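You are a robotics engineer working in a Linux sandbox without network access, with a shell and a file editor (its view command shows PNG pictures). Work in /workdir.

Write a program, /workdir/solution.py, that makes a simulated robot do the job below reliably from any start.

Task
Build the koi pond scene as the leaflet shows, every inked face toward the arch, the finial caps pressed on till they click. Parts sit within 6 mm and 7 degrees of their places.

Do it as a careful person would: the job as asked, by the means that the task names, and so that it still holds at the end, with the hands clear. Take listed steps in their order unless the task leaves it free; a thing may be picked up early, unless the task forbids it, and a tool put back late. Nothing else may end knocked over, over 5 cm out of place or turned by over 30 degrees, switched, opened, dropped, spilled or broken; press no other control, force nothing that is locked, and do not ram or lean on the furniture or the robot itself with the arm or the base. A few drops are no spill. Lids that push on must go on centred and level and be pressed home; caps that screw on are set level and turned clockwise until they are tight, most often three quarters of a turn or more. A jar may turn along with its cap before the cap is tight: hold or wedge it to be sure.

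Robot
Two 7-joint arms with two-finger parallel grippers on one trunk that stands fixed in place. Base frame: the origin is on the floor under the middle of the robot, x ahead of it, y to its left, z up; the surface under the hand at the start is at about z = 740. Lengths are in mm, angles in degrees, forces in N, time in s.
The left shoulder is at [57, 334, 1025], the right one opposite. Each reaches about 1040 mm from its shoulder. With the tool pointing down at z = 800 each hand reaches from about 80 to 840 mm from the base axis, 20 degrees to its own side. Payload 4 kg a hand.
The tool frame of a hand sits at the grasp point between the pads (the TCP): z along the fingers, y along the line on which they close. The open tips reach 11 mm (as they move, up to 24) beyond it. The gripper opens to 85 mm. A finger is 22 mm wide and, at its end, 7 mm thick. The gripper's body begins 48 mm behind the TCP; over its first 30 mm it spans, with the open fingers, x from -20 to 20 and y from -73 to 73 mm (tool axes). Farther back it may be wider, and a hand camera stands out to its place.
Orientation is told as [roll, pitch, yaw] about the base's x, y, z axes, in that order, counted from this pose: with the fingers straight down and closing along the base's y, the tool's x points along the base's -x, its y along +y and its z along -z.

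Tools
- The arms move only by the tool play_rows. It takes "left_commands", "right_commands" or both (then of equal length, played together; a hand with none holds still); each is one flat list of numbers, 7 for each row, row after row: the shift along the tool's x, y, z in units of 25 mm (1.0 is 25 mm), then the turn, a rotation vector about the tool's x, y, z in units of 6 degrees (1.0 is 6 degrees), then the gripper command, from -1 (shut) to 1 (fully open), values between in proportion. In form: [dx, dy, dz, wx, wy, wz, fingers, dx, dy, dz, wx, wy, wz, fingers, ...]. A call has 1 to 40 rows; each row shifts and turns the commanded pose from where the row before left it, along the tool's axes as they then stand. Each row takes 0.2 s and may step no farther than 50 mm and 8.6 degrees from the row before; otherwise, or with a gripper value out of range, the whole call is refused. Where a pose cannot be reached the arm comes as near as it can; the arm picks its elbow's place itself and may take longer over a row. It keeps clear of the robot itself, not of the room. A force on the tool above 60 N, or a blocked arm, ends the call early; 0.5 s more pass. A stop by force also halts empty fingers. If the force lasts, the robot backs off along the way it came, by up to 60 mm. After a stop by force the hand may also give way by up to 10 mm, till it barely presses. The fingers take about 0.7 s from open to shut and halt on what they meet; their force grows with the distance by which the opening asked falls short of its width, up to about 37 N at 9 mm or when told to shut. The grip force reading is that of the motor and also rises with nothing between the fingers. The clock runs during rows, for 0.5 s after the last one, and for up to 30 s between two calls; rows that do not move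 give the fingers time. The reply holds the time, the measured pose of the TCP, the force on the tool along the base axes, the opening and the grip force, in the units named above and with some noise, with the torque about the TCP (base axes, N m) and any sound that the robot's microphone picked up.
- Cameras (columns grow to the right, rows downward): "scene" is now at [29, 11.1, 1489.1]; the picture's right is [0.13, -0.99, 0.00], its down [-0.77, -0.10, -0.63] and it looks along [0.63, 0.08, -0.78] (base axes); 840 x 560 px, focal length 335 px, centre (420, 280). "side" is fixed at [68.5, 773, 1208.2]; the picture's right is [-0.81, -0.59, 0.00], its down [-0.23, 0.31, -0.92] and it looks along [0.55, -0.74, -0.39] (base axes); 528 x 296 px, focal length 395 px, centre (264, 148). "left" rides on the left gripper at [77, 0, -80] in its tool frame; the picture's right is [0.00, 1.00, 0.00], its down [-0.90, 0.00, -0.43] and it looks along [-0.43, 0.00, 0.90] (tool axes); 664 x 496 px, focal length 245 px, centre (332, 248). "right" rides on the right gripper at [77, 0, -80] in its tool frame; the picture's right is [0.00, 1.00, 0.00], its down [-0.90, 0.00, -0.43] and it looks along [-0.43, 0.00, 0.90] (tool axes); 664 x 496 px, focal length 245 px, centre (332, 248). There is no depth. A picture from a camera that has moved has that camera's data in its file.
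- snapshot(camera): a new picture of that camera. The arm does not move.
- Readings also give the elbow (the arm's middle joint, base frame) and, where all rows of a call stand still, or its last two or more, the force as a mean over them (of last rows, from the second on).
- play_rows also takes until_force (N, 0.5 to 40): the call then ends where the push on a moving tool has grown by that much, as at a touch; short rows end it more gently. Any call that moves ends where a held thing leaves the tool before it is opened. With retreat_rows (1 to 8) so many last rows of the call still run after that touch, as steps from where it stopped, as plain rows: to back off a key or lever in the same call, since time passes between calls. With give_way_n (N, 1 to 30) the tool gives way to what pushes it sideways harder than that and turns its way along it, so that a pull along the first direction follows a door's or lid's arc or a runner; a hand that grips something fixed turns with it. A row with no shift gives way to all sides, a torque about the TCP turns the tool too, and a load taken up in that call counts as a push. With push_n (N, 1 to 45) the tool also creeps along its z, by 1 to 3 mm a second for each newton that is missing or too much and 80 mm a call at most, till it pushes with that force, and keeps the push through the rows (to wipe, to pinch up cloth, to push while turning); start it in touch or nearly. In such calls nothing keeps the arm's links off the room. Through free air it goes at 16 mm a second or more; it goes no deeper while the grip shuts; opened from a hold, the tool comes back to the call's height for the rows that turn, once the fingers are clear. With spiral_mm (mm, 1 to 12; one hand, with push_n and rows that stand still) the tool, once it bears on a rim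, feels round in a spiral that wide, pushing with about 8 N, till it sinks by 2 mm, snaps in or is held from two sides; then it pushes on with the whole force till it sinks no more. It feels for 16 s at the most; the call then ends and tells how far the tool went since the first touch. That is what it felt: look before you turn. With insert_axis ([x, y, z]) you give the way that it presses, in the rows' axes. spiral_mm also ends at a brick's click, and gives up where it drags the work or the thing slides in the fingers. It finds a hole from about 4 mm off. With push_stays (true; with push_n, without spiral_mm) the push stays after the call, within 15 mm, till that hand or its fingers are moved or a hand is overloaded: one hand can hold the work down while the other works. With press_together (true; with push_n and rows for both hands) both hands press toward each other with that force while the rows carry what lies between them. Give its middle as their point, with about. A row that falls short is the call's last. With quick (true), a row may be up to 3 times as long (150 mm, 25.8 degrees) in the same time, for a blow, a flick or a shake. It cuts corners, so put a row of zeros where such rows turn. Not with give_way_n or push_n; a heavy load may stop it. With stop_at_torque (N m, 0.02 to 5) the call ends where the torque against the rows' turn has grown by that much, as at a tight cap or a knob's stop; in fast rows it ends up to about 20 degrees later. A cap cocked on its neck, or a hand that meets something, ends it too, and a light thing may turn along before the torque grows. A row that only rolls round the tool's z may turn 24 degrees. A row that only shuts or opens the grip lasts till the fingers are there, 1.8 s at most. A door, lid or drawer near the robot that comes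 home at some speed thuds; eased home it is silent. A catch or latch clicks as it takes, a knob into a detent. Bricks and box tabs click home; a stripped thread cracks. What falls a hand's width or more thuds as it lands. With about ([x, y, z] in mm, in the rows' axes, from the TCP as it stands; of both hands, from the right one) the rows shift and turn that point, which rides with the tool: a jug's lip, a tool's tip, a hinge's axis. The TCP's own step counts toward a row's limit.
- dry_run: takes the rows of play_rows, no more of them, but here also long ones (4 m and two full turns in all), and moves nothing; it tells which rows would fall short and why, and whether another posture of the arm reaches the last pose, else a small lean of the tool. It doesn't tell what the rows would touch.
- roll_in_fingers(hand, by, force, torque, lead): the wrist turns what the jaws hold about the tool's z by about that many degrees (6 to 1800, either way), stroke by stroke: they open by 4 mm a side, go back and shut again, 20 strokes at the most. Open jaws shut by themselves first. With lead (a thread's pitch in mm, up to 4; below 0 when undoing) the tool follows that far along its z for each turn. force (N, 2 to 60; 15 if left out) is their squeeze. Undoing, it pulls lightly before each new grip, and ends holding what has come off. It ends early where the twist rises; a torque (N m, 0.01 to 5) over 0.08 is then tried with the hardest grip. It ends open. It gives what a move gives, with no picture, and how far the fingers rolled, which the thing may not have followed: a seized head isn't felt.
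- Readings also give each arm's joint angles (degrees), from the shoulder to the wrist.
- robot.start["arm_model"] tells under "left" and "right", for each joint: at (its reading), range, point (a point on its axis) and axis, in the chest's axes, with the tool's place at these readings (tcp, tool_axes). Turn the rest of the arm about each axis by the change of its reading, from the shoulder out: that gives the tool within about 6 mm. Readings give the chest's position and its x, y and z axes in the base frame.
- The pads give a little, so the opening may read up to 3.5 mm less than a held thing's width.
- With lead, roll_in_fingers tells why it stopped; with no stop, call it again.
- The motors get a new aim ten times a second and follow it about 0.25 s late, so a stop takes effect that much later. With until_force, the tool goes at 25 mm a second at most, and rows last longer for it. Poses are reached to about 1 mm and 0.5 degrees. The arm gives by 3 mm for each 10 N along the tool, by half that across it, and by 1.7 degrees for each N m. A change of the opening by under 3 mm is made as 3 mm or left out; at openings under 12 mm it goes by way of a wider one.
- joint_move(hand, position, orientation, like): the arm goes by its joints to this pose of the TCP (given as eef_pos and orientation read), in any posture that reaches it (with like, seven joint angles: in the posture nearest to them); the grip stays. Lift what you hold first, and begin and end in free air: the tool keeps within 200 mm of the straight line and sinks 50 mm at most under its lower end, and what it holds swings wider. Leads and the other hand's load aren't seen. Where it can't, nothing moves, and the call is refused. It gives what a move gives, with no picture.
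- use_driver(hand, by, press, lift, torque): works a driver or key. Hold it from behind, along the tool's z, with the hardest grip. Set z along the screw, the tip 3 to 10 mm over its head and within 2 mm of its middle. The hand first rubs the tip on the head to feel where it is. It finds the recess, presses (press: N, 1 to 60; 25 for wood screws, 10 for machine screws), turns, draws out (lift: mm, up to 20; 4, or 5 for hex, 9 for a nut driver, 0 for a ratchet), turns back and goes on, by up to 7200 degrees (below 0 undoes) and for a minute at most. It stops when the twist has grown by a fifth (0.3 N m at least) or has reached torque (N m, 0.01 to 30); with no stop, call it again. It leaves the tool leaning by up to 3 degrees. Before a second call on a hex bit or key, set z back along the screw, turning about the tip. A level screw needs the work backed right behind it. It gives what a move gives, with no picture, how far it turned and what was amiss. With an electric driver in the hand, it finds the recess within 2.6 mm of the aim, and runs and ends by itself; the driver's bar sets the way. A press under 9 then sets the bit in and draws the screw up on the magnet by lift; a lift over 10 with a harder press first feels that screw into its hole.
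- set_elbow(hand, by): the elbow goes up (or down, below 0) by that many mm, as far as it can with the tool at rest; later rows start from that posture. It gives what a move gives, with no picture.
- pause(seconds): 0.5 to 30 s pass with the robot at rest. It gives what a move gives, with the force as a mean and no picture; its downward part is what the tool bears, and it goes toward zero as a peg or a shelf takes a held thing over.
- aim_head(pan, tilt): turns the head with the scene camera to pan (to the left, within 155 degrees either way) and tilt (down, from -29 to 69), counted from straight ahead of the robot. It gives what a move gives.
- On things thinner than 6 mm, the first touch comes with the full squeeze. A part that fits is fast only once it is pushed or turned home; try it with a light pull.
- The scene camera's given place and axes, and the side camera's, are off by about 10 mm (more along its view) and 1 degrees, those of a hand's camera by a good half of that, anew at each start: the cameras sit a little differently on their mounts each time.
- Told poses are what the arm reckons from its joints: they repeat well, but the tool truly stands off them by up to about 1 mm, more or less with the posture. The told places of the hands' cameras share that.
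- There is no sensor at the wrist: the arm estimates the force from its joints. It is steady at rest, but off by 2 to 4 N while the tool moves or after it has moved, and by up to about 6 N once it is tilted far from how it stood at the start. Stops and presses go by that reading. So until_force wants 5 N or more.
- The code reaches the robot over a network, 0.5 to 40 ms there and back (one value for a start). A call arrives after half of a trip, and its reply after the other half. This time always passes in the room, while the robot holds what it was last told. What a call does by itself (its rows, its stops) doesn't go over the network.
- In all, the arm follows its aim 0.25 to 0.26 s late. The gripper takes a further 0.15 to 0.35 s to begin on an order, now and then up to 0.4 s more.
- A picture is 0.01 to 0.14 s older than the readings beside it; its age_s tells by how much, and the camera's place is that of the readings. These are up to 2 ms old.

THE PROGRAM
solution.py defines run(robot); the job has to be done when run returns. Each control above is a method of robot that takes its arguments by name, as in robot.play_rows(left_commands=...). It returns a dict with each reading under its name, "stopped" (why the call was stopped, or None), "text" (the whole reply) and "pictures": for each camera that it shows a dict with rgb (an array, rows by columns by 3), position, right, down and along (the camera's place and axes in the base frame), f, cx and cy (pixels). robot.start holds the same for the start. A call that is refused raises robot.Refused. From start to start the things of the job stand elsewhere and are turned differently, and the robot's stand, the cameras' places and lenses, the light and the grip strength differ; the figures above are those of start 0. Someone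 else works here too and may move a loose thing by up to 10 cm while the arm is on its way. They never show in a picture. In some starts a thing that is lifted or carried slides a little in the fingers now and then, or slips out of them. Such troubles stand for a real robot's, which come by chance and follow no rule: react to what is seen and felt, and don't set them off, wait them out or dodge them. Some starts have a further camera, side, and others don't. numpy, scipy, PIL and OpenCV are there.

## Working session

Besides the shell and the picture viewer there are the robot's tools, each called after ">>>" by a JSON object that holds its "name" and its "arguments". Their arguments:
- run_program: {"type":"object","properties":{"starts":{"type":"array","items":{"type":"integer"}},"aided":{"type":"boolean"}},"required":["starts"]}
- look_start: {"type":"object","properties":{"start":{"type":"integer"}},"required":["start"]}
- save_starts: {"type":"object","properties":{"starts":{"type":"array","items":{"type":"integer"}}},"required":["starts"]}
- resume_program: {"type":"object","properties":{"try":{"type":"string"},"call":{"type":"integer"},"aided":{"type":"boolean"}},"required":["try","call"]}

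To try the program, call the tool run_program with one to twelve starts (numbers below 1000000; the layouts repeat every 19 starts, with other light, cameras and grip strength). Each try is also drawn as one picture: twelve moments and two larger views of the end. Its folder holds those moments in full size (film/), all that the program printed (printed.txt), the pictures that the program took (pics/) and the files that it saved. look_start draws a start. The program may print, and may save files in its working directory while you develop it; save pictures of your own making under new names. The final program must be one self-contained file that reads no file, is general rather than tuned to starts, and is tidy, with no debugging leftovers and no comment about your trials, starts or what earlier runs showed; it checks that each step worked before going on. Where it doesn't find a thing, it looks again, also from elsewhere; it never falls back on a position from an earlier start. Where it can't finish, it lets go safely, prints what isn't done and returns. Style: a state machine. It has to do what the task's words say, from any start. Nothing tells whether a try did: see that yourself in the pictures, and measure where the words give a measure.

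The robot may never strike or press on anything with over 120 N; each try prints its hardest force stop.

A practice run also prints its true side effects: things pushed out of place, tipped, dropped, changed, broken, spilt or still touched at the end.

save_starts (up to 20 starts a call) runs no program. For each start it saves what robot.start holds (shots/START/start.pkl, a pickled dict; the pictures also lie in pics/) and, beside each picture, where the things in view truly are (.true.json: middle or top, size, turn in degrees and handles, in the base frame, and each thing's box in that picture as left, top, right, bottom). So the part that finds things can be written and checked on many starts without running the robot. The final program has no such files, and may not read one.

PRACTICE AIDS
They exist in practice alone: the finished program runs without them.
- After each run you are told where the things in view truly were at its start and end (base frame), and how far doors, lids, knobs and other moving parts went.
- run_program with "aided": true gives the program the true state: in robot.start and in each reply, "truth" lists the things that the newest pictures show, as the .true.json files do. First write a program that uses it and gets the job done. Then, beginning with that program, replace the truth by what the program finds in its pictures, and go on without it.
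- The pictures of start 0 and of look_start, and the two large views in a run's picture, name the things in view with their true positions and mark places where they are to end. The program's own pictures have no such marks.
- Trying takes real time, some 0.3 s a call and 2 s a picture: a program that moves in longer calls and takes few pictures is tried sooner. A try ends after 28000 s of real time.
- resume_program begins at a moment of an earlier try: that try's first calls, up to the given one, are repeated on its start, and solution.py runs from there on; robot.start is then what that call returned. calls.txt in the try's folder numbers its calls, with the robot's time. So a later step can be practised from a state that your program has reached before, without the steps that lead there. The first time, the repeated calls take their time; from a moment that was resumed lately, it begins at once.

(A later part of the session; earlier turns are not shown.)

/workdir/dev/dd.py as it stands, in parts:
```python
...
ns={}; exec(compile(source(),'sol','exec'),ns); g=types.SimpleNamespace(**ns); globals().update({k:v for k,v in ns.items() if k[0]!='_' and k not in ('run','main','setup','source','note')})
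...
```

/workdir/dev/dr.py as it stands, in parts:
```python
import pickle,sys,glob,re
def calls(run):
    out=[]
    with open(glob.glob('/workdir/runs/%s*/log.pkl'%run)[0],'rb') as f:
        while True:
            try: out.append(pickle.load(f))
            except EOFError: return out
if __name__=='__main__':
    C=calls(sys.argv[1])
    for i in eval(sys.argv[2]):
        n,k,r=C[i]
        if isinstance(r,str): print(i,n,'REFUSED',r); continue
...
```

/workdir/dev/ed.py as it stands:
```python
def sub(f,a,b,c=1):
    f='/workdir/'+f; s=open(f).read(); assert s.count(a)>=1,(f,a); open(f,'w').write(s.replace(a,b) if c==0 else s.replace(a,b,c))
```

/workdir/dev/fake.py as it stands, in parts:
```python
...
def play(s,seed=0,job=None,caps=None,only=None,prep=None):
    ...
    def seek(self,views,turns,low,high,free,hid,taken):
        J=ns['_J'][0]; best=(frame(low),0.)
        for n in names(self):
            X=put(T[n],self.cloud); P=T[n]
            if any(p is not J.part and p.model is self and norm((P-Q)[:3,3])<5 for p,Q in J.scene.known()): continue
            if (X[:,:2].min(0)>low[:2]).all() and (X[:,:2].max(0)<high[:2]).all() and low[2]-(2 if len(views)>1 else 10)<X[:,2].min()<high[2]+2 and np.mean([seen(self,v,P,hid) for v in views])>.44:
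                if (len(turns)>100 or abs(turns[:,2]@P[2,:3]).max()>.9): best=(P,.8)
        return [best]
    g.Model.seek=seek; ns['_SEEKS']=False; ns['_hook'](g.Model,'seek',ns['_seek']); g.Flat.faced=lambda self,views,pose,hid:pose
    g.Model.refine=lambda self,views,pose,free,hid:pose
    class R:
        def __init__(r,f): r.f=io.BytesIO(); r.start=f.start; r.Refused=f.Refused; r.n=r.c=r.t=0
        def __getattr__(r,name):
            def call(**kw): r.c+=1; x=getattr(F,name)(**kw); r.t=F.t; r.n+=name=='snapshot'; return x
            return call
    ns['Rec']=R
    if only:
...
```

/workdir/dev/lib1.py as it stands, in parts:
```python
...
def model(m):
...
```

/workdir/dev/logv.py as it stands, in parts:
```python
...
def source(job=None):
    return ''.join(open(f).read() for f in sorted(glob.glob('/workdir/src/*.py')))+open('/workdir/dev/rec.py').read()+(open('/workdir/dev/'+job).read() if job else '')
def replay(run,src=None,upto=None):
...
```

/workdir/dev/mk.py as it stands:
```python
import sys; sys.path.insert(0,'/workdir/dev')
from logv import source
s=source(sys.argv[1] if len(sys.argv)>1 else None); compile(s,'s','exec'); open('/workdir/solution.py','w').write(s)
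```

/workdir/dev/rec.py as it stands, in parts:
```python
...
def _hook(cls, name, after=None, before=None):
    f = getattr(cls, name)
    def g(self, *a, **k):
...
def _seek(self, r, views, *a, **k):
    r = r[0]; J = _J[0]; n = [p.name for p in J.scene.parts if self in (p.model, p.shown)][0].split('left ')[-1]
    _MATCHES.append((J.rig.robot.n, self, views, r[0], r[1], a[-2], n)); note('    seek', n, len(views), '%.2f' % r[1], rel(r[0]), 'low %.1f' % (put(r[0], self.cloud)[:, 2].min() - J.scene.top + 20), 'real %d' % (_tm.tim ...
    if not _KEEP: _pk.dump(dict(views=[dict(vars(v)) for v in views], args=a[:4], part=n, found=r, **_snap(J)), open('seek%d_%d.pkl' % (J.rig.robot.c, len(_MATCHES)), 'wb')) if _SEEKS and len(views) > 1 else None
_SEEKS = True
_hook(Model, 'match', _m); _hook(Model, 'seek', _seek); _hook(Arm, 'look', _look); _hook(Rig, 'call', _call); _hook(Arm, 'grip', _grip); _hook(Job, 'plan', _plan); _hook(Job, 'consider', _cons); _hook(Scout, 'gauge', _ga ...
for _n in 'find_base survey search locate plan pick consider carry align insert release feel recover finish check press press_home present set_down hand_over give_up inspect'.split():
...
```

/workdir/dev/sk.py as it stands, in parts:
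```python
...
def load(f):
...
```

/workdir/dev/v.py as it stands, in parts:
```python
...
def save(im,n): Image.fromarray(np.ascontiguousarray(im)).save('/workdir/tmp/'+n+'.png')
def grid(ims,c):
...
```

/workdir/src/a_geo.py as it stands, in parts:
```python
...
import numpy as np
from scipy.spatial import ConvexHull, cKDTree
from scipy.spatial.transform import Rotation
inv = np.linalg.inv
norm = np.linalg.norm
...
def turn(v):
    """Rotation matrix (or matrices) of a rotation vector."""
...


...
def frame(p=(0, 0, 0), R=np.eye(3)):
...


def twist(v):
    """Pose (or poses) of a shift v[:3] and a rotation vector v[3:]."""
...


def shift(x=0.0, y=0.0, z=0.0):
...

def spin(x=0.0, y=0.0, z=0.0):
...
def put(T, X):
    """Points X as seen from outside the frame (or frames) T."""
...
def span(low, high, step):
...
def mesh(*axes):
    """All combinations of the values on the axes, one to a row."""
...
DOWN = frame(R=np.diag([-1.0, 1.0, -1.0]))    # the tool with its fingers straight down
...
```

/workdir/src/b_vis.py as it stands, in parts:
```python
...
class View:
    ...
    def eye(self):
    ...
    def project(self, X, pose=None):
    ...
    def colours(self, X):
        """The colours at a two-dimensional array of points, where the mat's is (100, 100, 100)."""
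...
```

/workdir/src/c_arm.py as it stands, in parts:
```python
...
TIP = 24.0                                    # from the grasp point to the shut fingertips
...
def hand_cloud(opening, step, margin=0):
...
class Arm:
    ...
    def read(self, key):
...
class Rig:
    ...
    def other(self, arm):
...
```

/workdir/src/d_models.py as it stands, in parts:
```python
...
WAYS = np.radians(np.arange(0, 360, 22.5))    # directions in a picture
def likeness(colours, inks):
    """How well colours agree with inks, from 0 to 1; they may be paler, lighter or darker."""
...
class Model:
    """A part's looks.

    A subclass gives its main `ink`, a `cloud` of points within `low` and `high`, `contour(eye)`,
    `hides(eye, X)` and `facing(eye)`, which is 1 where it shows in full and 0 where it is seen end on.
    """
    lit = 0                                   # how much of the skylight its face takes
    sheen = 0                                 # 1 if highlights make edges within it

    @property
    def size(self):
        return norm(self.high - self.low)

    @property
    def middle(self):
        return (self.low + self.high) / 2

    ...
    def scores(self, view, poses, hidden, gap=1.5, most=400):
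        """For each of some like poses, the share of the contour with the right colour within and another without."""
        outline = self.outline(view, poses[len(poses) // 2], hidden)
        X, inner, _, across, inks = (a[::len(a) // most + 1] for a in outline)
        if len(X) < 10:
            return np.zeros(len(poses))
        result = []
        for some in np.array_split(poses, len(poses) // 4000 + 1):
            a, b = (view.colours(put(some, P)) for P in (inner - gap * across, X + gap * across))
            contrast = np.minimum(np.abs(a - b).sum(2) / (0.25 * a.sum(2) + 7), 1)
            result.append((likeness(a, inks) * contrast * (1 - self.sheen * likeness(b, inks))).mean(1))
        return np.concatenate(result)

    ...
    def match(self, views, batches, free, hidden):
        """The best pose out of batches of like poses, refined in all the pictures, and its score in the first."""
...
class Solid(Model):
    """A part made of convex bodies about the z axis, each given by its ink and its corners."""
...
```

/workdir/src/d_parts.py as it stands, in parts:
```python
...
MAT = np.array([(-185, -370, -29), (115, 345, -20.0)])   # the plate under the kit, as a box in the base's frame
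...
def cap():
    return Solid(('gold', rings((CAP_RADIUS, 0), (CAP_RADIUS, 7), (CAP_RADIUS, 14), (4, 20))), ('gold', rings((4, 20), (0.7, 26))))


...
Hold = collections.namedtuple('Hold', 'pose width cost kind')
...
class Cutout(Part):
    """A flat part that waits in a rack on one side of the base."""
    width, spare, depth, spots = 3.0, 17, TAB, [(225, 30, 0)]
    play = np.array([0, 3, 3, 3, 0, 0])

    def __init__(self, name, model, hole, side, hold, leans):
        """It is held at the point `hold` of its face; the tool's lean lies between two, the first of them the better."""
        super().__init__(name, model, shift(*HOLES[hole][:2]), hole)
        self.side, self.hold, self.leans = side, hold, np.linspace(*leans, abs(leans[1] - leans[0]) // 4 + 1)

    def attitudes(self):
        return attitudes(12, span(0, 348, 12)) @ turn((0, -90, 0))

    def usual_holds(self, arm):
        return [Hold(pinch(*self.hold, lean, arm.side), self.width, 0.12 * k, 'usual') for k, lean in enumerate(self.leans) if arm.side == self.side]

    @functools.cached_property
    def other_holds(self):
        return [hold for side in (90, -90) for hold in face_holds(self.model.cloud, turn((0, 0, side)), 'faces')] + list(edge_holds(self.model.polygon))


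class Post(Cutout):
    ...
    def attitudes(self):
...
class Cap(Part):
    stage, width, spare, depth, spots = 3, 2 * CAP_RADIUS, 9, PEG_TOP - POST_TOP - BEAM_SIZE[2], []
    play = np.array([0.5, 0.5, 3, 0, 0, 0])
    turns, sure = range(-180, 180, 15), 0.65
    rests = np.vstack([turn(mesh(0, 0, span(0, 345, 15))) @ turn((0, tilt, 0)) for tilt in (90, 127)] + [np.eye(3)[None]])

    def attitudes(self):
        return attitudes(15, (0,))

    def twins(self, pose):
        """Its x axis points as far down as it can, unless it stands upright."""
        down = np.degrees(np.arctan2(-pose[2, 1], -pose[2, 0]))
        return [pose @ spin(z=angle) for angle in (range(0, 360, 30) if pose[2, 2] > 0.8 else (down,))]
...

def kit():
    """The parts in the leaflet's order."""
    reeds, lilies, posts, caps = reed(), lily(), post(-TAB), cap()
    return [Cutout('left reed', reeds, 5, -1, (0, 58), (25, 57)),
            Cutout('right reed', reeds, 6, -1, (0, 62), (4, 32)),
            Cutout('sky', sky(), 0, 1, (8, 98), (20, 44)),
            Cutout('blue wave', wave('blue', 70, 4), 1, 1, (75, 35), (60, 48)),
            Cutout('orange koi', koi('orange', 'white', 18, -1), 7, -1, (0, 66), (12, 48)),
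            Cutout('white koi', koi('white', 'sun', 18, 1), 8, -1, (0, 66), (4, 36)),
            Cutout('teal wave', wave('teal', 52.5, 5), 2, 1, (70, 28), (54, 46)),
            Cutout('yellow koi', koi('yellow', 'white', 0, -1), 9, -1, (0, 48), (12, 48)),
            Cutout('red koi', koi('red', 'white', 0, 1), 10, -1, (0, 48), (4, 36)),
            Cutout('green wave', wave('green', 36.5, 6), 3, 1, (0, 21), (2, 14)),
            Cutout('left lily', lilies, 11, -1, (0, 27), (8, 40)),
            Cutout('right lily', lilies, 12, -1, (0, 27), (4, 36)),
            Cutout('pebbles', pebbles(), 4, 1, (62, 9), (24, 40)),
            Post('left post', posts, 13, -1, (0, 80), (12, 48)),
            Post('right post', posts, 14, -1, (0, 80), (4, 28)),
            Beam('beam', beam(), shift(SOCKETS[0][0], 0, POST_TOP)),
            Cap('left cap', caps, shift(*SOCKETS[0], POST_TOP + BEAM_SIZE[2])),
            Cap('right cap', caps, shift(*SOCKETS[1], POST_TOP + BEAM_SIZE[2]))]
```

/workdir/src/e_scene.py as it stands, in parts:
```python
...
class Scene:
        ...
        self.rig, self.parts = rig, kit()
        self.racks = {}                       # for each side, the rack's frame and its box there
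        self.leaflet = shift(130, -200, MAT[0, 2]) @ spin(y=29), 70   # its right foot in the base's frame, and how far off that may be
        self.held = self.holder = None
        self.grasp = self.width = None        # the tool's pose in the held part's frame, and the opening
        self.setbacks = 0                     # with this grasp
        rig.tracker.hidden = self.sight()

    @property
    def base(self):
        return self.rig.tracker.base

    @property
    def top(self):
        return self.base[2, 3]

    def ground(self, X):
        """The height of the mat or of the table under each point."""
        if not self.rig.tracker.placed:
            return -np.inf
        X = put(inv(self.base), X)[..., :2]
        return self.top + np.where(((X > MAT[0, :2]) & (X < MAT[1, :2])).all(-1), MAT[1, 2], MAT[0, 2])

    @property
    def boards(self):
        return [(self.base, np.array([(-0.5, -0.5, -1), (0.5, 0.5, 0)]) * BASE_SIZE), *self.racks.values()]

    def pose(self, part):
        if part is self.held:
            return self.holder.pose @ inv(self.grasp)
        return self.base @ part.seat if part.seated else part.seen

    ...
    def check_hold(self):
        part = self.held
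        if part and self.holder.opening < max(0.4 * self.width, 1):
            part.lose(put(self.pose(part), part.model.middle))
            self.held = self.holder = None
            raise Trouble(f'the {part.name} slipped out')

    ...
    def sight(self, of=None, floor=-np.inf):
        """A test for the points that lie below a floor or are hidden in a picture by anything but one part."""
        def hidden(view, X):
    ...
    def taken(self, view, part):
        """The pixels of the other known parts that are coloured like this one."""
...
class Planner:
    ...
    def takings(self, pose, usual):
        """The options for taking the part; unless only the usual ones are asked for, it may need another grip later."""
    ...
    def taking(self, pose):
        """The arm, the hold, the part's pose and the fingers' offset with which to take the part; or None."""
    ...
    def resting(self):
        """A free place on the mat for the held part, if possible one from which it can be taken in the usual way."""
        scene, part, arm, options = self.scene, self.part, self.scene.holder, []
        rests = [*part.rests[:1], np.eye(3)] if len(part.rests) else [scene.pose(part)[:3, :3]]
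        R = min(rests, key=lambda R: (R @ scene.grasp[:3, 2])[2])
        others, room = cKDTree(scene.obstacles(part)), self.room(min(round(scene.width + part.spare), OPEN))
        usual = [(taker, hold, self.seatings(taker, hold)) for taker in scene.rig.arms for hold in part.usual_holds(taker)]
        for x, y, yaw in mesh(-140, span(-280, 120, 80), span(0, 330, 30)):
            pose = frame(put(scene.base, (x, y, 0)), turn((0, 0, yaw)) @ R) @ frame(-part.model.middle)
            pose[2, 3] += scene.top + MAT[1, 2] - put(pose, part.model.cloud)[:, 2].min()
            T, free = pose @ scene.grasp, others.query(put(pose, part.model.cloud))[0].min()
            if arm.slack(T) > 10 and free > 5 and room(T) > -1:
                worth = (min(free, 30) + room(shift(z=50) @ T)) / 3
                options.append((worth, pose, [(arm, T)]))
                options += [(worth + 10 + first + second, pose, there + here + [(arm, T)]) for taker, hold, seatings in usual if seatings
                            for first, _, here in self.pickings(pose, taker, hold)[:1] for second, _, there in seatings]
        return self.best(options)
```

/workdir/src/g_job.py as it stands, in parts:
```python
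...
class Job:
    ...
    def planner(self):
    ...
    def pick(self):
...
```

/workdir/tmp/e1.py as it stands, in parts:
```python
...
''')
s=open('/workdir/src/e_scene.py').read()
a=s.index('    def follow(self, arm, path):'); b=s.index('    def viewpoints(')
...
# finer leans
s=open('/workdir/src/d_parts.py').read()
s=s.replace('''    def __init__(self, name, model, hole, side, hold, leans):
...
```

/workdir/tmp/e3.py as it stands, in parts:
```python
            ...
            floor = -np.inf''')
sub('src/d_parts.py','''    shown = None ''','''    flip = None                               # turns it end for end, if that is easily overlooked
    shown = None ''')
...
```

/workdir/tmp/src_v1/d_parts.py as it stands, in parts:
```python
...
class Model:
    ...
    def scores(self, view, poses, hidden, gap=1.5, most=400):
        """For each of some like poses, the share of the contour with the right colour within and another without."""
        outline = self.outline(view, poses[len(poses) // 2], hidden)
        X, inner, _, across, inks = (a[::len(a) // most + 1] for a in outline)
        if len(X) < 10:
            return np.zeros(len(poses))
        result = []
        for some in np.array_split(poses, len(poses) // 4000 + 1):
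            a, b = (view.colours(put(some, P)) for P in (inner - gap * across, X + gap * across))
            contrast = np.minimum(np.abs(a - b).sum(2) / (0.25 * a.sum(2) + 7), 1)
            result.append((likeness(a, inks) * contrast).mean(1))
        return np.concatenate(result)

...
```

View /workdir/tmp/a.png

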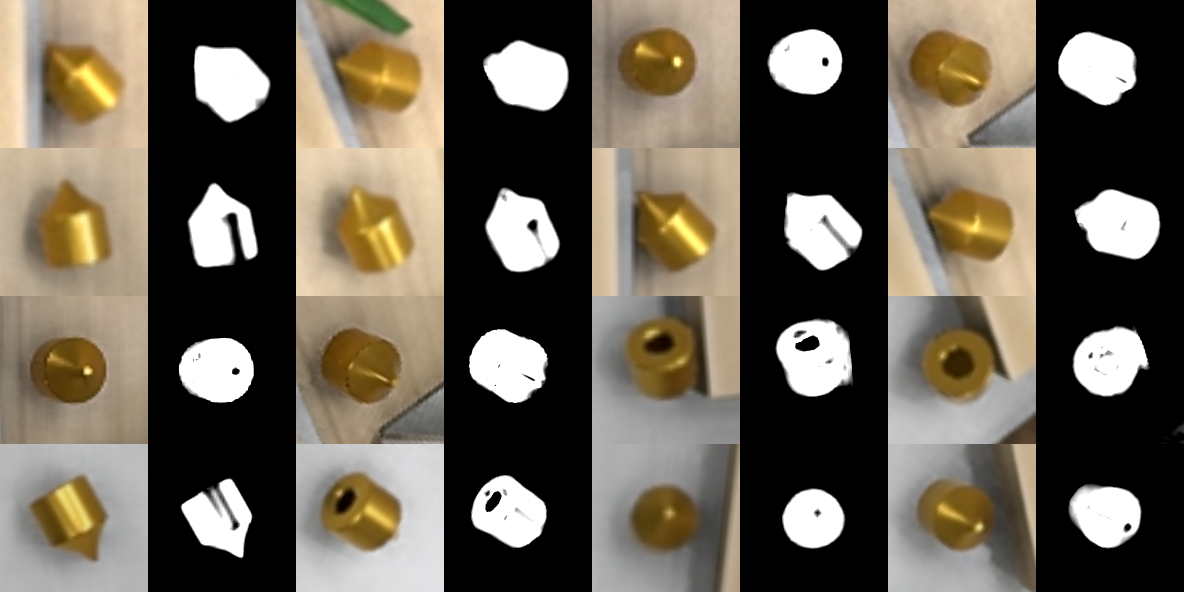

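```bash
cd /workdir/dev; PYTHONPATH=.:$PYTHONPATH python - <<'E'
from ed import sub
sub('src/d_models.py','''likeness(a, inks) * contrast * (1 - self.sheen * likeness(b, inks))).mean(1))''','''likeness(a, inks) * contrast).mean(1))''')
sub('src/d_models.py','''    sheen = 0                                 # 1 if highlights make edges within it
''','')
sub('src/a_geo.py','''from scipy.spatial import ConvexHull''','''from scipy.optimize import minimize
from scipy.spatial import ConvexHull''')
s=open('/workdir/src/d_models.py').read().rstrip('\n')+'''


class Finial(Solid):
    """A round gold cap. Highlights give it false edges, so its attitude is told by the area that it covers."""
    HEART = 9.5                               # the height of its centroid
    BORE = np.array([(4 * np.cos(way), 4 * np.sin(way), 0) for way in WAYS])

    def gilding(self, view, centre, hidden, taken):
        """A small picture about a point: the way to draw in it, how golden it is, and where it can be trusted."""
        axes, distance = np.linalg.svd([centre - view.eye])[2], norm(centre - view.eye)
        X = centre + mesh(np.arange(-32, 32), np.arange(-32, 32))[:, ::-1].reshape(64, 64, 2) / 1.5 @ axes[1:]
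        red, green, blue = view.colours(X).transpose(2, 0, 1) + 1
        gold = np.clip(3.4 - 6.2 * blue / red, 0, 1) * np.clip(10 * green / red - 5, 0, 1)
        gold = cv2.morphologyEx(gold, cv2.MORPH_CLOSE, np.ones((7, 7), np.uint8))
        gold *= np.clip(6 * red / np.average(red, weights=gold + 1e-6) - 2.4, 0, 1)
        seen = ~hidden(view, X.reshape(-1, 3)).reshape(64, 64) & (view.pick(view.project(X), np.uint8(taken)) == 0)

        def outline(P):
            q = (P - view.eye) @ axes.T
            return cv2.convexHull(np.int32(64 * (32 + 1.5 * distance * q[:, 1:] / np.abs(q[:, :1]))))
        return outline, gold, seen & (norm(X - centre, axis=2) < 21)

    def overlap(self, views, patches, pose):
        both, either = 0, 100
        for view, (outline, gold, seen) in zip(views, patches):
            drawn = np.zeros((256, 256), np.uint8)
            for _, corners in self.bodies:
                cv2.fillConvexPoly(drawn, outline(put(pose, corners)), 255, shift=4)
            if (view.eye - pose[:3, 3]) @ pose[:3, 2] < 0:
                cv2.fillConvexPoly(drawn, outline(put(pose, self.BORE)), 0, shift=4)
            drawn = cv2.resize(drawn, (64, 64), interpolation=cv2.INTER_AREA) / 255
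            both, either = both + np.minimum(drawn, gold)[seen].sum(), either + np.maximum(drawn, gold)[seen].sum()
        return both / (either - 99)

    def seek(self, views, turns, low, high, free, hidden, taken):
        found, axes = [], np.diag(free * (1, 1, 1, 3, 3, 3))[free > 0]
        for rough, _ in super().seek(views, turns, low, high, free, hidden, taken):
            centre = put(rough, (0, 0, self.HEART))
            if len(found) > 8 or any(norm(centre - put(pose, (0, 0, self.HEART))) < 12 for pose, _ in found):
                continue
            patches = [self.gilding(view, centre, hidden, mask) for view, mask in zip(views, taken)]

            def settled(R):
                def pose(v):
                    return frame(centre) @ twist(v @ axes) @ frame(R=R) @ shift(z=-self.HEART)
                best = minimize(lambda v: -self.overlap(views, patches, pose(v)), np.zeros(len(axes)), method='Nelder-Mead',
                                options=dict(initial_simplex=np.eye(len(axes) + 1, len(axes)) - 0.2, xatol=0.05, fatol=0.002, maxfev=200))
                return pose(best.x), -best.fun
            centre = put(settled(rough[:3, :3])[0], (0, 0, self.HEART))
            ranked = sorted(turns, key=lambda R: -self.overlap(views, patches, frame(centre, R) @ shift(z=-self.HEART)))
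            found += [settled(R) for R in ranked[:4]]
        return sorted(found, key=lambda match: -match[1])

'''
open('/workdir/src/d_models.py','w').write(s+'\n')
sub('src/d_parts.py',"return Solid(('gold'","return Finial(('gold'")
E
tail -c 200 ../src/c_arm.py | od -c | tail -3; cat > c2.py <<'E'
from sk import *
import time
for f in sorted(glob.glob('/workdir/runs/*/seek*.pkl')):
    d=pickle.load(open(f,'rb'))
    if d['part']!='cap' or 'racks' not in d: continue
    try: job,views,d=load(f[14:])
    except Exception as e: continue
    part=job.part; m=part.model; hid=job.scene.sight(part); tk=[job.scene.taken(v,part) for v in views]
    turns,low,high,free=d['args']
    if len(turns)<60: turns=part.rests
    t=time.time(); R=m.seek(views,turns,low,high,free,hid,tk); s=f[16:-4].replace('start','').replace('seek','')+' '; out=[]
    for p,sc in R:
        if all(p[:3,2]@o[:3,2]<.9 for _,o in out): out.append((sc,p))
    print(s+' '.join('%.2f(t%.0f a%.0f)'%(sc,np.degrees(np.arccos(p[2,2].clip(-1,1))),np.degrees(np.arctan2(p[1,2],p[0,2]))) for sc,p in out[:3]),'low %.1f'%(put(R[0][0],m.cloud)[:,2].min()-job.scene.top+20),'%.0fs'%(time.time()-t),flush=True)
E
python c2.py
```

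```text
0000260   f   .   l   e   f   t       e   l   s   e       s   e   l   f
0000300   .   l   e   f   t  \n  \n  \n
0000310
8_1/202_8 0.83(t90 a142) 0.76(t0 a0) 0.76(t90 a-80) low -1.9 1s
8_1/236_9 0.83(t90 a-128) low -2.1 1s
8_3/212_9 0.78(t90 a120) 0.77(t90 a-18) 0.77(t0 a0) low -2.0 1s
8_3/264_10 0.96(t90 a-134) low -9.5 1s
8_3/274_11 0.96(t90 a-135) low -10.0 1s
8_3/284_12 0.96(t90 a-136) low -9.8 1s
8_3/294_13 0.96(t90 a-136) low -10.1 1s
9_11/218_9 0.80(t90 a-9) 0.79(t0 a0) low -2.8 1s
9_11/257_10 0.91(t0 a0) 0.79(t90 a55) 0.78(t127 a-148) low -9.8 2s
9_11/352_11 0.75(t0 a0) 0.71(t90 a-86) 0.70(t90 a-58) low -2.9 1s
9_11/369_13 0.75(t0 a0) 0.70(t90 a-30) 0.69(t127 a-157) low -3.5 1s
9_11/385_15 0.74(t0 a0) 0.70(t90 a-31) 0.69(t127 a-157) low -3.5 1s
9_11/401_17 0.74(t0 a0) 0.70(t90 a-31) 0.69(t127 a-148) low -3.6 1s
9_11/436_19 0.81(t28 a-177) 0.73(t66 a-157) 0.72(t87 a-178) low 0.3 8s
9_11/436_20 0.23(t114 a-51) 0.22(t36 a7) 0.20(t137 a-91) low 91.0 8s
9_11/454_21 0.86(t53 a107) low -7.2 8s
9_11/454_22 0.25(t24 a102) 0.15(t141 a169) 0.11(t148 a9) low -6.7 8s
9_11/475_23 0.39(t110 a-83) 0.38(t101 a-115) 0.37(t65 a142) low -2.8 8s
9_11/475_24 0.22(t92 a-67) 0.21(t63 a83) 0.21(t51 a155) low 42.4 8s
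9_11/502_25 0.26(t66 a-66) 0.23(t105 a72) 0.23(t61 a-147) low 1.7 8s
9_11/502_26 0.08(t97 a-74) low 60.3 7s
9_11/522_27 0.77(t11 a-178) low -4.4 7s
9_15/205_9 0.76(t90 a-166) 0.76(t90 a-27) low -2.6 1s
9_15/287_13 0.91(t90 a-102) 0.82(t127 a-86) low -11.1 1s
9_15/325_14 0.79(t90 a-28) 0.76(t0 a0) low -2.8 1s
9_3/221_9 0.79(t90 a121) 0.77(t90 a-18) 0.77(t0 a0) low -1.5 1s
9_3/267_10 0.97(t90 a-135) low -9.9 1s
9_3/283_11 0.96(t90 a-135) low -9.9 2s
9_3/299_12 0.96(t90 a-135) low -9.5 2s
9_3/315_13 0.96(t90 a-135) low -10.2 2s
0_22/1013_13 0.91(t90 a-136) 0.86(t127 a-131) low -10.4 1s
0_22/1038_14 0.82(t90 a132) 0.75(t90 a-89) low -2.8 2s
0_22/965_12 0.80(t90 a119) 0.77(t90 a-18) 0.77(t0 a0) low -2.1 2s
0_30/1508_36 0.86(t90 a-9) 0.81(t0 a0) 0.79(t90 a129) low -1.3 2s
0_30/1544_37 0.96(t0 a0) 0.79(t90 a-25) low -8.8 1s
2_29/1001_18 0.82(t41 a-139) low -1.0 7s
2_29/1019_19 0.79(t128 a60) low -0.4 7s
2_29/1037_20 0.79(t129 a59) 0.76(t27 a95) low -0.7 7s
2_29/1055_21 0.81(t41 a-142) 0.75(t66 a-25) low -1.0 7s
2_29/731_10 0.85(t90 a-54) 0.76(t90 a163) low -1.9 1s
2_29/759_11 0.78(t90 a-11) 0.78(t0 a0) low -1.7 2s
2_29/799_12 0.86(t90 a84) 0.79(t0 a0) low 0.3 2s
2_29/811_13 0.87(t90 a82) 0.80(t0 a0) low 0.3 2s
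2_29/842_14 0.81(t0 a0) 0.81(t90 a60) low -0.9 2s
2_29/923_15 0.80(t90 a90) 0.78(t0 a0) low -1.5 2s
2_29/953_16 0.82(t11 a138) low -1.7 7s
2_29/983_17 0.83(t135 a61) 0.77(t65 a118) low -2.1 7s
```

```bash
cd /workdir/dev; PYTHONPATH=.:$PYTHONPATH python - <<'E'
from ed import sub
sub('src/d_models.py','''        gold = cv2.morphologyEx(gold, cv2.MORPH_CLOSE, np.ones((7, 7), np.uint8))
''','''        rim = cv2.dilate(gold, np.ones((5, 5), np.uint8))
        behind = cv2.GaussianBlur(blue * (1 - rim), (0, 0), 2) / (cv2.GaussianBlur(1 - rim, (0, 0), 2) + 1e-6)
        gold = np.maximum(gold, rim * np.clip((behind - blue) / np.maximum(behind - 14, 5), 0, 1))
        gold = cv2.morphologyEx(gold, cv2.MORPH_CLOSE, np.ones((5, 5), np.uint8))
''')
E
sed -i 's/^for f in sorted(glob.glob(.\/workdir\/runs\/\*\/seek\*.pkl.)):/for f in [f for f in sorted(glob.glob("\/workdir\/runs\/*\/seek*.pkl")) if not any(k in f for k in "274_ 284_ 294_ 283_ 299_ 315_ 385_ 401_ 436_20 454_22 475_ 502_".split())]:/' c2.py; python c2.py
```

```text
8_1/202_8 0.89(t90 a141) 0.79(t90 a2) 0.79(t90 a-81) low 0.4 1s
8_1/236_9 0.89(t90 a-130) 0.81(t127 a-129) low 0.5 2s
8_3/212_9 0.84(t90 a121) 0.79(t90 a-18) 0.78(t0 a0) low 0.6 1s
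8_3/264_10 0.93(t90 a-135) low -9.5 1s
9_11/218_9 0.87(t90 a-8) 0.81(t0 a0) 0.79(t90 a130) low -0.4 1s
9_11/257_10 0.93(t0 a0) 0.81(t90 a50) low -9.0 1s
9_11/352_11 0.83(t0 a0) 0.76(t90 a-91) 0.74(t90 a-62) low 0.1 1s
9_11/369_13 0.83(t0 a0) 0.73(t127 a-161) 0.73(t90 a60) low -0.4 1s
9_11/436_19 0.87(t5 a-158) 0.74(t92 a-178) low 0.6 8s
9_11/454_21 0.85(t70 a111) low -6.4 8s
9_11/522_27 0.86(t6 a-175) low -1.5 7s
9_15/205_9 0.81(t90 a-167) 0.76(t127 a-174) low 0.2 1s
9_15/287_13 0.88(t90 a-103) 0.81(t127 a-85) low -10.1 1s
9_15/325_14 0.86(t90 a-30) 0.79(t0 a0) low -0.3 1s
9_3/221_9 0.84(t90 a122) 0.79(t90 a-20) 0.78(t0 a0) low 0.5 1s
9_3/267_10 0.93(t90 a-135) low -9.8 1s
0_22/1013_13 0.91(t90 a-136) 0.84(t127 a-131) low -9.6 1s
0_22/1038_14 0.88(t90 a132) 0.78(t90 a-89) low -0.3 1s
0_22/965_12 0.85(t90 a121) 0.79(t90 a-18) low 0.4 1s
0_30/1508_36 0.91(t90 a-9) 0.81(t0 a0) 0.80(t90 a129) low 0.2 2s
0_30/1544_37 0.95(t0 a0) 0.85(t90 a-132) 0.79(t90 a-8) low -8.4 1s
2_29/1001_18 0.79(t45 a-122) 0.77(t27 a55) low -0.4 7s
2_29/1019_19 0.78(t128 a59) 0.76(t62 a144) low -0.0 7s
2_29/1037_20 0.78(t127 a61) 0.76(t66 a144) low 0.4 7s
2_29/1055_21 0.79(t45 a-134) 0.75(t20 a-11) low -0.6 7s
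2_29/731_10 0.90(t90 a-56) 0.78(t90 a163) low -0.1 1s
2_29/759_11 0.85(t90 a-11) 0.79(t0 a0) low 0.3 1s
2_29/799_12 0.87(t90 a85) 0.78(t0 a0) low 0.9 1s
2_29/811_13 0.88(t90 a84) 0.78(t0 a0) low 1.1 1s
2_29/842_14 0.88(t90 a60) 0.83(t0 a0) low 0.5 1s
2_29/923_15 0.87(t90 a91) 0.79(t0 a0) low 0.7 1s
2_29/953_16 0.87(t5 a147) low -0.3 7s
2_29/983_17 0.79(t129 a63) 0.77(t69 a144) low 0.1 7s
```

```bash
cd /workdir/dev; cat > c3.py <<'E'
from sk import *
ims=[]
for f in '022_start29/seek1001_18 019_start11/seek454_21 019_start15/seek205_9 022_start29/seek842_14'.split():
    job,views,d=load(f+'.pkl'); part=job.part; m=part.model; hid=job.scene.sight(part); tk=[job.scene.taken(v,part) for v in views]; turns,low,high,free=d['args']
    pose,sc=m.seek(views,turns if len(turns)>60 else part.rests,low,high,free,hid,tk)[0]; P=put(pose,(0,0,9.5))
    for v,t in zip(views,tk):
        o,g,seen=m.gilding(v,P,hid,t)[:3]; ax=np.linalg.svd([P-v.eye])[2]; X=P+mesh(np.arange(-32,32),np.arange(-32,32))[:,::-1].reshape(64,64,2)/1.5@ax[1:]
        a=cv2.resize(np.uint8((v.colours(X)*1.7).clip(0,255)),(160,160)); b=cv2.resize(np.uint8(np.dstack([g*255,g*255,np.where(seen,g*255,120)])),(160,160))
        for _,c in m.bodies: cv2.polylines(b,[np.int32(o(put(pose,c))/64*2.5)],True,(255,0,0))
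        ims+=[a,b]
save(grid(ims,8),'a')
E
python c3.py
```

```text
(no output)
```

View /workdir/tmp/a.png

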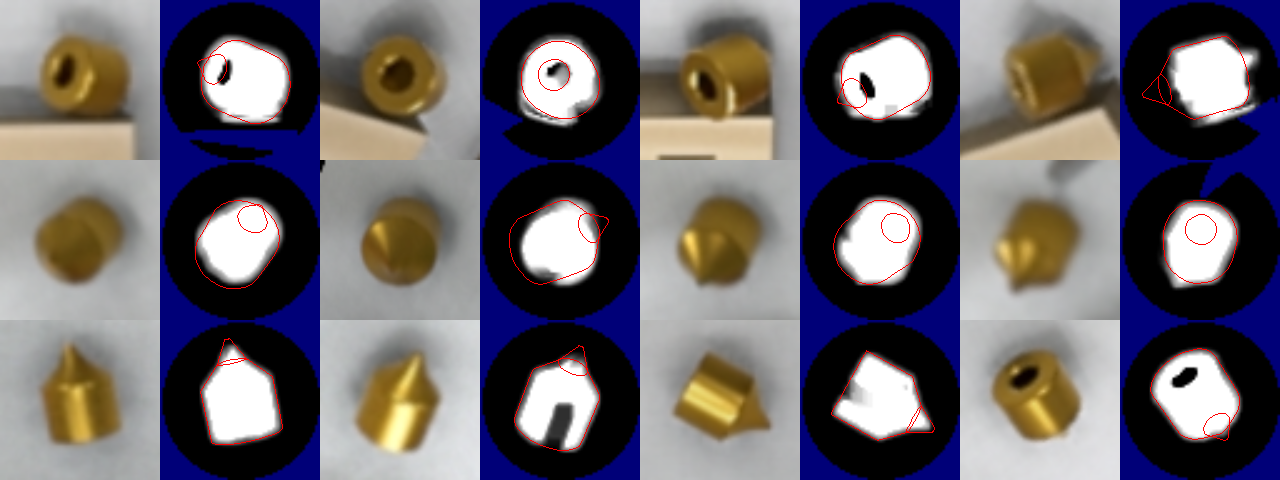

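```bash
cd /workdir/dev; PYTHONPATH=.:$PYTHONPATH python - <<'E'
s=open('/workdir/src/d_models.py').read()
s=s[:s.index('class Finial')]+'''class Finial(Solid):
    """A round gold cap. Highlights give it false edges, so its attitude is told by the area that it covers and by its bore."""
    HEART = 9.5                               # the height of its centroid
    TILTS = np.array([90, 127, 0])            # of its axis where it rests on its side, on its cone or upright
    BORE = np.array([(3.8 * np.cos(way), 3.8 * np.sin(way), 0) for way in WAYS])

    @staticmethod
    def patch(view, centre, hidden, taken):
        """A small picture about a point: a way to draw in it, where it is golden, where it is dark within that, and where it counts."""
        axes, distance = np.linalg.svd([centre - view.eye])[2], norm(centre - view.eye)
        X = centre + (np.indices((64, 64)).T - 31.5) / 1.5 @ axes[1:]
        red, green, blue = view.colours(X).transpose(2, 0, 1) + 1
        gold = np.clip(3.4 - 6.2 * blue / red, 0, 1) * np.clip(10 * green / red - 5, 0, 1)
        rim = cv2.dilate(gold, np.ones((5, 5), np.uint8))
        behind = cv2.GaussianBlur(blue * (1 - rim), (0, 0), 2) / (cv2.GaussianBlur(1 - rim, (0, 0), 2) + 1e-6)
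        gold = np.maximum(gold, rim * np.clip((behind - blue) / np.maximum(behind - 14, 5), 0, 1))
        gold = cv2.morphologyEx(gold, cv2.MORPH_CLOSE, cv2.getStructuringElement(cv2.MORPH_ELLIPSE, (11, 11)))
        filled = cv2.morphologyEx(red, cv2.MORPH_CLOSE, np.ones((13, 13), np.uint8))
        dark = np.clip(5 * (0.75 - red / np.minimum(filled, np.average(red, weights=gold + 1e-6))), 0, 1) * cv2.erode(gold, np.ones((5, 5), np.uint8))
        seen = ~hidden(view, X.reshape(-1, 3)).reshape(64, 64) & (view.pick(view.project(X), np.uint8(taken)) == 0) & (norm(X - centre, axis=2) < 21)

        def draw(bodies):
            image = np.zeros((256, 256), np.uint8)
            for q in ((P - view.eye) @ axes.T for P in bodies):
                cv2.fillConvexPoly(image, cv2.convexHull(np.int32(2040 + 96 * distance * q[:, 1:] / np.abs(q[:, :1]))), 255, shift=4)
            return cv2.resize(image, (64, 64), interpolation=cv2.INTER_AREA)[seen] / 255
        return draw, gold[seen], dark[seen]

    def overlap(self, views, patches, pose):
        """How well a pose agrees with the patches, from 0 to 1; a little less if a cap cannot rest so."""
        both, either = 0, 1
        for view, (draw, gold, dark) in zip(views, patches):
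            body = draw([put(pose, corners) for _, corners in self.bodies])
            bore = draw([put(pose, self.BORE)] if (view.eye - pose[:3, 3]) @ pose[:3, 2] < 0 else [])
            both += np.minimum(body, gold).sum() + np.minimum(bore, dark).sum()
            either += np.maximum(body, gold).sum() + np.maximum(bore, dark).sum()
        return both / either - 0.002 * min(np.abs(np.degrees(np.arccos(np.clip(pose[2, 2], -1, 1))) - self.TILTS).min(), 20)

    def seek(self, views, turns, low, high, free, hidden, taken):
        found, axes = [], np.diag(free * (1, 1, 1, 3, 3, 3))[free > 0]
        for rough, _ in super().seek(views, turns, low, high, free, hidden, taken):
            centre = put(rough, (0, 0, self.HEART))
            if len(found) > 12 or any(norm(centre - put(pose, (0, 0, self.HEART))) < 12 for pose, _ in found):
                continue
            patches = [self.patch(view, centre, hidden, mask) for view, mask in zip(views, taken)]

            def settled(R):
                def pose(v):
                    return frame(centre) @ twist(v @ axes) @ frame(R=R) @ shift(z=-self.HEART)
                best = minimize(lambda v: -self.overlap(views, patches, pose(v)), np.zeros(len(axes)), method='Nelder-Mead',
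                                options=dict(initial_simplex=np.eye(len(axes) + 1, len(axes)) - 0.2, xatol=0.05, fatol=0.002, maxfev=150))
                return pose(best.x), -best.fun
            centre = put(settled(rough[:3, :3])[0], (0, 0, self.HEART))
            ranked = sorted(turns, key=lambda R: -self.overlap(views, patches, frame(centre, R) @ shift(z=-self.HEART)))
            found += [settled(R) for k, R in enumerate(ranked[:20]) if all(R[:, 2] @ other[:, 2] < 0.9 for other in ranked[:k])]
        return sorted(found, key=lambda match: -match[1])


'''
open('/workdir/src/d_models.py','w').write(s)
from ed import sub
sub('src/d_parts.py','''    rests = np.vstack([turn(mesh(0, 0, span(0, 345, 15))) @ turn((0, tilt, 0)) for tilt in (90, 127)] + [np.eye(3)[None]])''','''    rests = np.vstack([turn(mesh(0, 0, span(0, 345, 15) if tilt else 0)) @ turn((0, tilt, 0)) for tilt in Finial.TILTS])''')
sub('src/d_parts.py','''        return attitudes(15, (0,))''','''        return np.vstack([self.rests, attitudes(22.5, (0,))])''')
E
sed -i 's/    if len(turns)<60: turns=part.rests/    turns=part.rests if len(turns)<60 else part.attitudes()/' c2.py; python c2.py
```

```text
8_1/202_8 0.86(t90 a141) 0.77(t90 a-81) 0.76(t0 a0) low -0.1 2s
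8_1/236_9 0.88(t90 a-130) 0.83(t0 a0) 0.81(t127 a-130) low 0.5 2s
8_3/212_9 0.84(t90 a121) 0.78(t0 a0) 0.78(t90 a-18) low 0.7 2s
8_3/264_10 0.93(t90 a-136) 0.84(t90 a2) 0.83(t127 a-128) low -9.6 1s
9_11/218_9 0.86(t90 a-9) 0.81(t0 a0) 0.79(t90 a128) low -0.9 1s
9_11/257_10 0.93(t0 a0) 0.82(t90 a47) 0.80(t127 a-143) low -9.2 2s
9_11/352_11 0.84(t0 a0) 0.76(t90 a-86) 0.75(t127 a-171) low -0.2 2s
9_11/369_13 0.83(t0 a0) 0.76(t90 a-108) 0.74(t90 a63) low -0.3 2s
9_11/436_19 0.77(t1 a-106) 0.72(t90 a-179) 0.72(t127 a-172) low 0.3 8s
9_11/454_21 0.85(t1 a100) 0.84(t90 a116) 0.81(t127 a131) low -2.0 8s
9_11/522_27 0.85(t3 a175) 0.73(t89 a23) 0.72(t88 a-28) low -1.1 7s
9_15/205_9 0.85(t90 a-167) 0.79(t90 a-32) 0.79(t127 a-173) low 0.1 2s
9_15/287_13 0.90(t90 a-102) 0.83(t127 a-83) 0.79(t0 a0) low -10.2 2s
9_15/325_14 0.85(t90 a-30) 0.79(t0 a0) 0.76(t90 a-169) low -0.4 2s
9_3/221_9 0.84(t90 a121) 0.78(t0 a0) 0.78(t90 a-17) low 0.4 1s
9_3/267_10 0.93(t90 a-137) 0.87(t127 a-126) 0.85(t90 a2) low -10.0 1s
0_22/1013_13 0.89(t90 a-137) 0.82(t127 a-133) 0.82(t0 a0) low -9.5 2s
0_22/1038_14 0.86(t90 a133) 0.77(t90 a-90) 0.76(t0 a0) low -0.5 2s
0_22/965_12 0.86(t90 a121) 0.78(t90 a-102) 0.78(t90 a-16) low 0.5 2s
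0_30/1508_36 0.90(t90 a-8) 0.81(t0 a0) 0.80(t90 a128) low -0.0 2s
0_30/1544_37 0.95(t0 a0) 0.85(t90 a-132) 0.80(t127 a-166) low -8.6 2s
2_29/1001_18 0.81(t127 a55) 0.73(t1 a-2) 0.72(t90 a-35) low 0.3 7s
2_29/1019_19 0.81(t127 a58) 0.72(t90 a127) low 0.2 7s
2_29/1037_20 0.80(t127 a55) 0.72(t0 a-43) 0.70(t90 a-19) low 0.4 7s
2_29/1055_21 0.80(t127 a53) 0.73(t90 a127) 0.72(t127 a-179) low 0.1 6s
2_29/731_10 0.88(t90 a-57) 0.77(t90 a164) 0.76(t0 a0) low -0.3 1s
2_29/759_11 0.84(t90 a-11) 0.79(t0 a0) 0.77(t90 a-150) low 0.3 1s
2_29/799_12 0.85(t90 a84) 0.76(t0 a0) 0.75(t90 a-136) low 0.6 1s
2_29/811_13 0.85(t90 a82) 0.75(t0 a0) 0.75(t90 a-137) low 0.6 2s
2_29/842_14 0.87(t90 a60) 0.81(t0 a0) 0.75(t127 a57) low 0.6 1s
2_29/923_15 0.89(t90 a90) 0.78(t0 a0) 0.78(t127 a85) low 0.2 2s
2_29/953_16 0.87(t1 a142) 0.76(t93 a170) 0.75(t84 a-13) low 0.1 7s
2_29/983_17 0.82(t127 a56) 0.73(t90 a136) 0.72(t127 a169) low 0.7 7s
```

```bash
cd /workdir/dev; PYTHONPATH=.:$PYTHONPATH python - <<'E'
from ed import sub
s=open('/workdir/src/d_parts.py').read()
a=s.index('''    @functools.cached_property
    def other_holds(self):
        """For a cap'''); b=s.index('def kit():')
s=s[:a]+'''    @property
    def other_holds(self):
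        """For a cap that lies awkwardly: from above and all round, best across its axis; it may stick out of the fingers."""
        pose, holds = spin(y=np.degrees(np.arccos(np.clip(self.seen[2, 2], -1, 1)))) @ shift(z=-Finial.HEART), []
        floor = put(pose, self.model.cloud)[:, 2].min()
        for yaw, lean, aside in mesh(0 if pose[2, 2] > 0.8 else span(0, 345, 15), (0, 25, -25), (0, 6, -6, 12, -12)):
            T = spin(z=yaw) @ shift(aside, 0, floor + 1.5 + 11 * abs(np.sin(np.radians(lean)))) @ DOWN @ spin(y=lean)
            x, y, z = put(inv(T) @ pose, self.model.cloud).T
            y = y[(np.abs(x) < 11) & (z < 0)]
            if len(y) > 20 and np.ptp(y) > 17:
                cost = 1 + min(5 * abs(T[:3, 1] @ pose[:3, 2]), 4) + abs(aside) / 6 + abs(lean) / 20
                holds.append(Hold(inv(pose) @ T @ shift(0, (y.min() + y.max()) / 2, -TIP), np.ptp(y), cost, 'aside'))
        return holds


'''+s[b:]
open('/workdir/src/d_parts.py','w').write(s)
sub('src/e_scene.py','''        rests = [*part.rests[:1], np.eye(3)] if len(part.rests) else [scene.pose(part)[:3, :3]]
        R = min(rests, key=lambda R: (R @ scene.grasp[:3, 2])[2])
''','''        R = next((R for R in (*part.rests[:1], *part.rests[-1:]) if (R @ scene.grasp[:3, 2])[2] < -0.7), scene.pose(part)[:3, :3])
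        lowest = np.vstack([part.model.cloud, put(scene.grasp, hand_cloud(scene.width, 20.0))])
''')
sub('src/e_scene.py','''scene.top + MAT[1, 2] - put(pose, part.model.cloud)[:, 2].min()''','''scene.top + MAT[1, 2] - put(pose, lowest)[:, 2].min()''')
E
cat > c4.py <<'E'
from sk import *
import time
for f in '022_start29/seek1001_18 022_start29/seek811_13 022_start29/seek731_10 019_start3/seek267_10 020_start22/seek1013_13 020_start30/seek1544_37 019_start15/seek287_13'.split():
    job,views,d=load(f+'.pkl'); part=job.part; m=part.model; hid=job.scene.sight(part); tk=[job.scene.taken(v,part) for v in views]; turns,low,high,free=d['args']
    part.seen,sc=m.seek(views,part.attitudes() if len(turns)>60 else part.rests,low,high,free,hid,tk)[0]; part.failures=0
    t=time.time(); pl=job.planner; n=len(pl.takings(part.seen,False)); c=pl.taking(part.seen)
    if c is None: print(f,'none',n); continue
    arm,hold,seen,off=c; T=seen@hold.pose; print(f,n,arm.name,hold.kind,'w %.1f cost %.1f'%(hold.width,hold.cost),off,'z',T[:3,2].round(2),'skew %.2f'%abs(hold.pose[2,1]),'%.1fs'%(time.time()-t),end=' ')
    job.scene.held,job.scene.holder,job.scene.grasp,job.scene.width=part,arm,hold.pose,hold.width; arm.rig.state[arm.name+'_eef_pos']=T[:3,3]; arm.rig.state[arm.name+'_orientation']=ns['Rotation'].from_matrix((T@ns['DOWN'])[:3,:3]).as_euler('xyz',degrees=True)
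    p=job.planner.resting(); print('rest',None if p is None else (ns['rel'](p)[:3].round(),p[:3,2].round(2)),'%.1fs'%(time.time()-t))
E
python c4.py
```

```text
022_start29/seek1001_18 22 left aside w 23.7 cost 6.7 0 z [ 0.42 -0.04 -0.91] skew 0.69 13.2s rest (array([-136., -129.,   -4.]), array([-0.34,  0.72, -0.6 ])) 16.2s
022_start29/seek811_13 158 right aside w 27.1 cost 6.0 0 z [ 0.  0. -1.] skew 0.97 6.4s rest (array([-151., -287.,  -10.]), array([0.87, 0.5 , 0.  ])) 10.3s
022_start29/seek731_10 357 right aside w 19.4 cost 3.0 0 z [ 0.  0. -1.] skew 0.00 7.7s rest (array([-153., -200.,  -10.]), array([1., 0., 0.])) 13.5s
019_start3/seek267_10 none 0
020_start22/seek1013_13 56 right aside w 23.8 cost 6.8 0 z [ 0.41  0.1  -0.91] skew 0.50 4.5s rest (array([-129.,  126.,  -10.]), array([-0.87, -0.5 ,  0.  ])) 9.0s
020_start30/seek1544_37 162 right usual w 19.4 cost 0.7 0 z [-0.12  0.41 -0.91] skew 0.00 3.2s rest (array([-140., -280.,  -20.]), array([0., 0., 1.])) 21.3s
019_start15/seek287_13 588 right usual w 19.4 cost 0.0 0 z [ 0.07  0.33 -0.94] skew 0.00 3.8s rest (array([-151., -193.,  -10.]), array([ 0.87, -0.5 ,  0.  ])) 11.3s
```

```bash
cd /workdir/dev; cat > sl.py <<'E'
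from dr import *
import numpy as np,re,glob,os
n=m=0
for f in sorted(glob.glob('/workdir/runs/0[12]*/notes.txt')):
    run=f.split('/')[3]; L=open(f).read().split('\n'); g=None; k=sum(' grip ' in l and l.split()[4]=='0' for l in L)
    if not any('slipped out' in l for l in L): print(run,k,end='; '); continue
    try: C=calls(run)
    except Exception: continue
    print('\n',run,'grips',k)
    for l in L:
        w=l.split()
        if len(w)>4 and w[2]=='grip' and w[4]=='0': g=(int(w[0]),w[3],float(w[1]))
        if 'slipped out' in l and g and int(w[0])<len(C):
            try: print('   ',w[3],w[4],'dt %.1f'%(float(w[1])-g[2]),np.round(np.subtract(C[int(w[0])][2][g[1]+'_eef_pos'],C[g[0]][2][g[1]+'_eef_pos'])))
            except Exception: pass
E
python sl.py
```

```text
010_start0 1; 011_start0 3; 012_start0 1; 013_start0 1; 014_start0 0; 015_start0 0; 015_start12 0; 015_start17 0; 015_start9 0; 
 016_start0 grips 2
    left reed dt 7.0 [-28. 250.  96.]
016_start1 20; 017_start2 14; 017_start4 15; 018_start1 5; 018_start3 4; 019_start11 6; 019_start15 6; 019_start3 4; 
 020_start22 grips 22
    left reed dt 6.5 [-27. 149.  96.]
    left lily dt 1.6 [ 0. -0. 22.]

 020_start30 grips 32
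    right reed dt 107.8 [ 115. -135.  -77.]
    yellow koi dt 1.3 [ 0.  1. 22.]
    red koi dt 1.5 [-0. -0. 22.]
    left lily dt 19.8 [-123. -432.   66.]
021_start0 0; 
 022_start29 grips 24
    left reed dt 6.8 [-28. 227.  96.]
    red koi dt 7.5 [ 46. 165.  52.]
    right cap dt 8.0 [ 44. 112. 202.]
    right cap dt 5.0 [  0.  -2. 172.]
```

```bash
cd /workdir/dev; PYTHONPATH=.:$PYTHONPATH python - <<'E'
from ed import sub
sub('dev/fake.py',"g.Model.seek=seek; ns['_SEEKS']=False; ns['_hook'](g.Model,'seek',ns['_seek']);","g.Model.seek=g.Finial.seek=seek; ns['_SEEKS']=False; ns['_hook'](g.Model,'seek',ns['_seek']); ns['_hook'](g.Finial,'seek',ns['_seek']);")
sub('dev/rec.py',"_hook(Model, 'seek', _seek);","_hook(Model, 'seek', lambda self, *a: isinstance(self, Finial) or _seek(self, *a)); _hook(Finial, 'seek', _seek);")
E
export OMP_NUM_THREADS=1 OPENBLAS_NUM_THREADS=1; (timeout 500 python fake.py 3,11,9 0 "[16,17]" > ../tmp/fa.out 2>&1 &); timeout 500 python fake.py 13,15,12 0 "[16,17]"; sleep 20; cat ../tmp/fa.out; cd ..; python dev/mk.py
```

```text
13 0 t 152 real 24 swings 1 noroute 6 | The scene is built. |  []
15 0 t 178 real 25 swings 3 noroute 16 | The scene is built. |  []
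12 0 t 154 real 22 swings 1 noroute 0 | The scene is built. |  []
3 0 t 210 real 45 swings 3 noroute 17 | The scene is built. |  []
11 0 t 158 real 20 swings 1 noroute 1 | The scene is built. |  []
```

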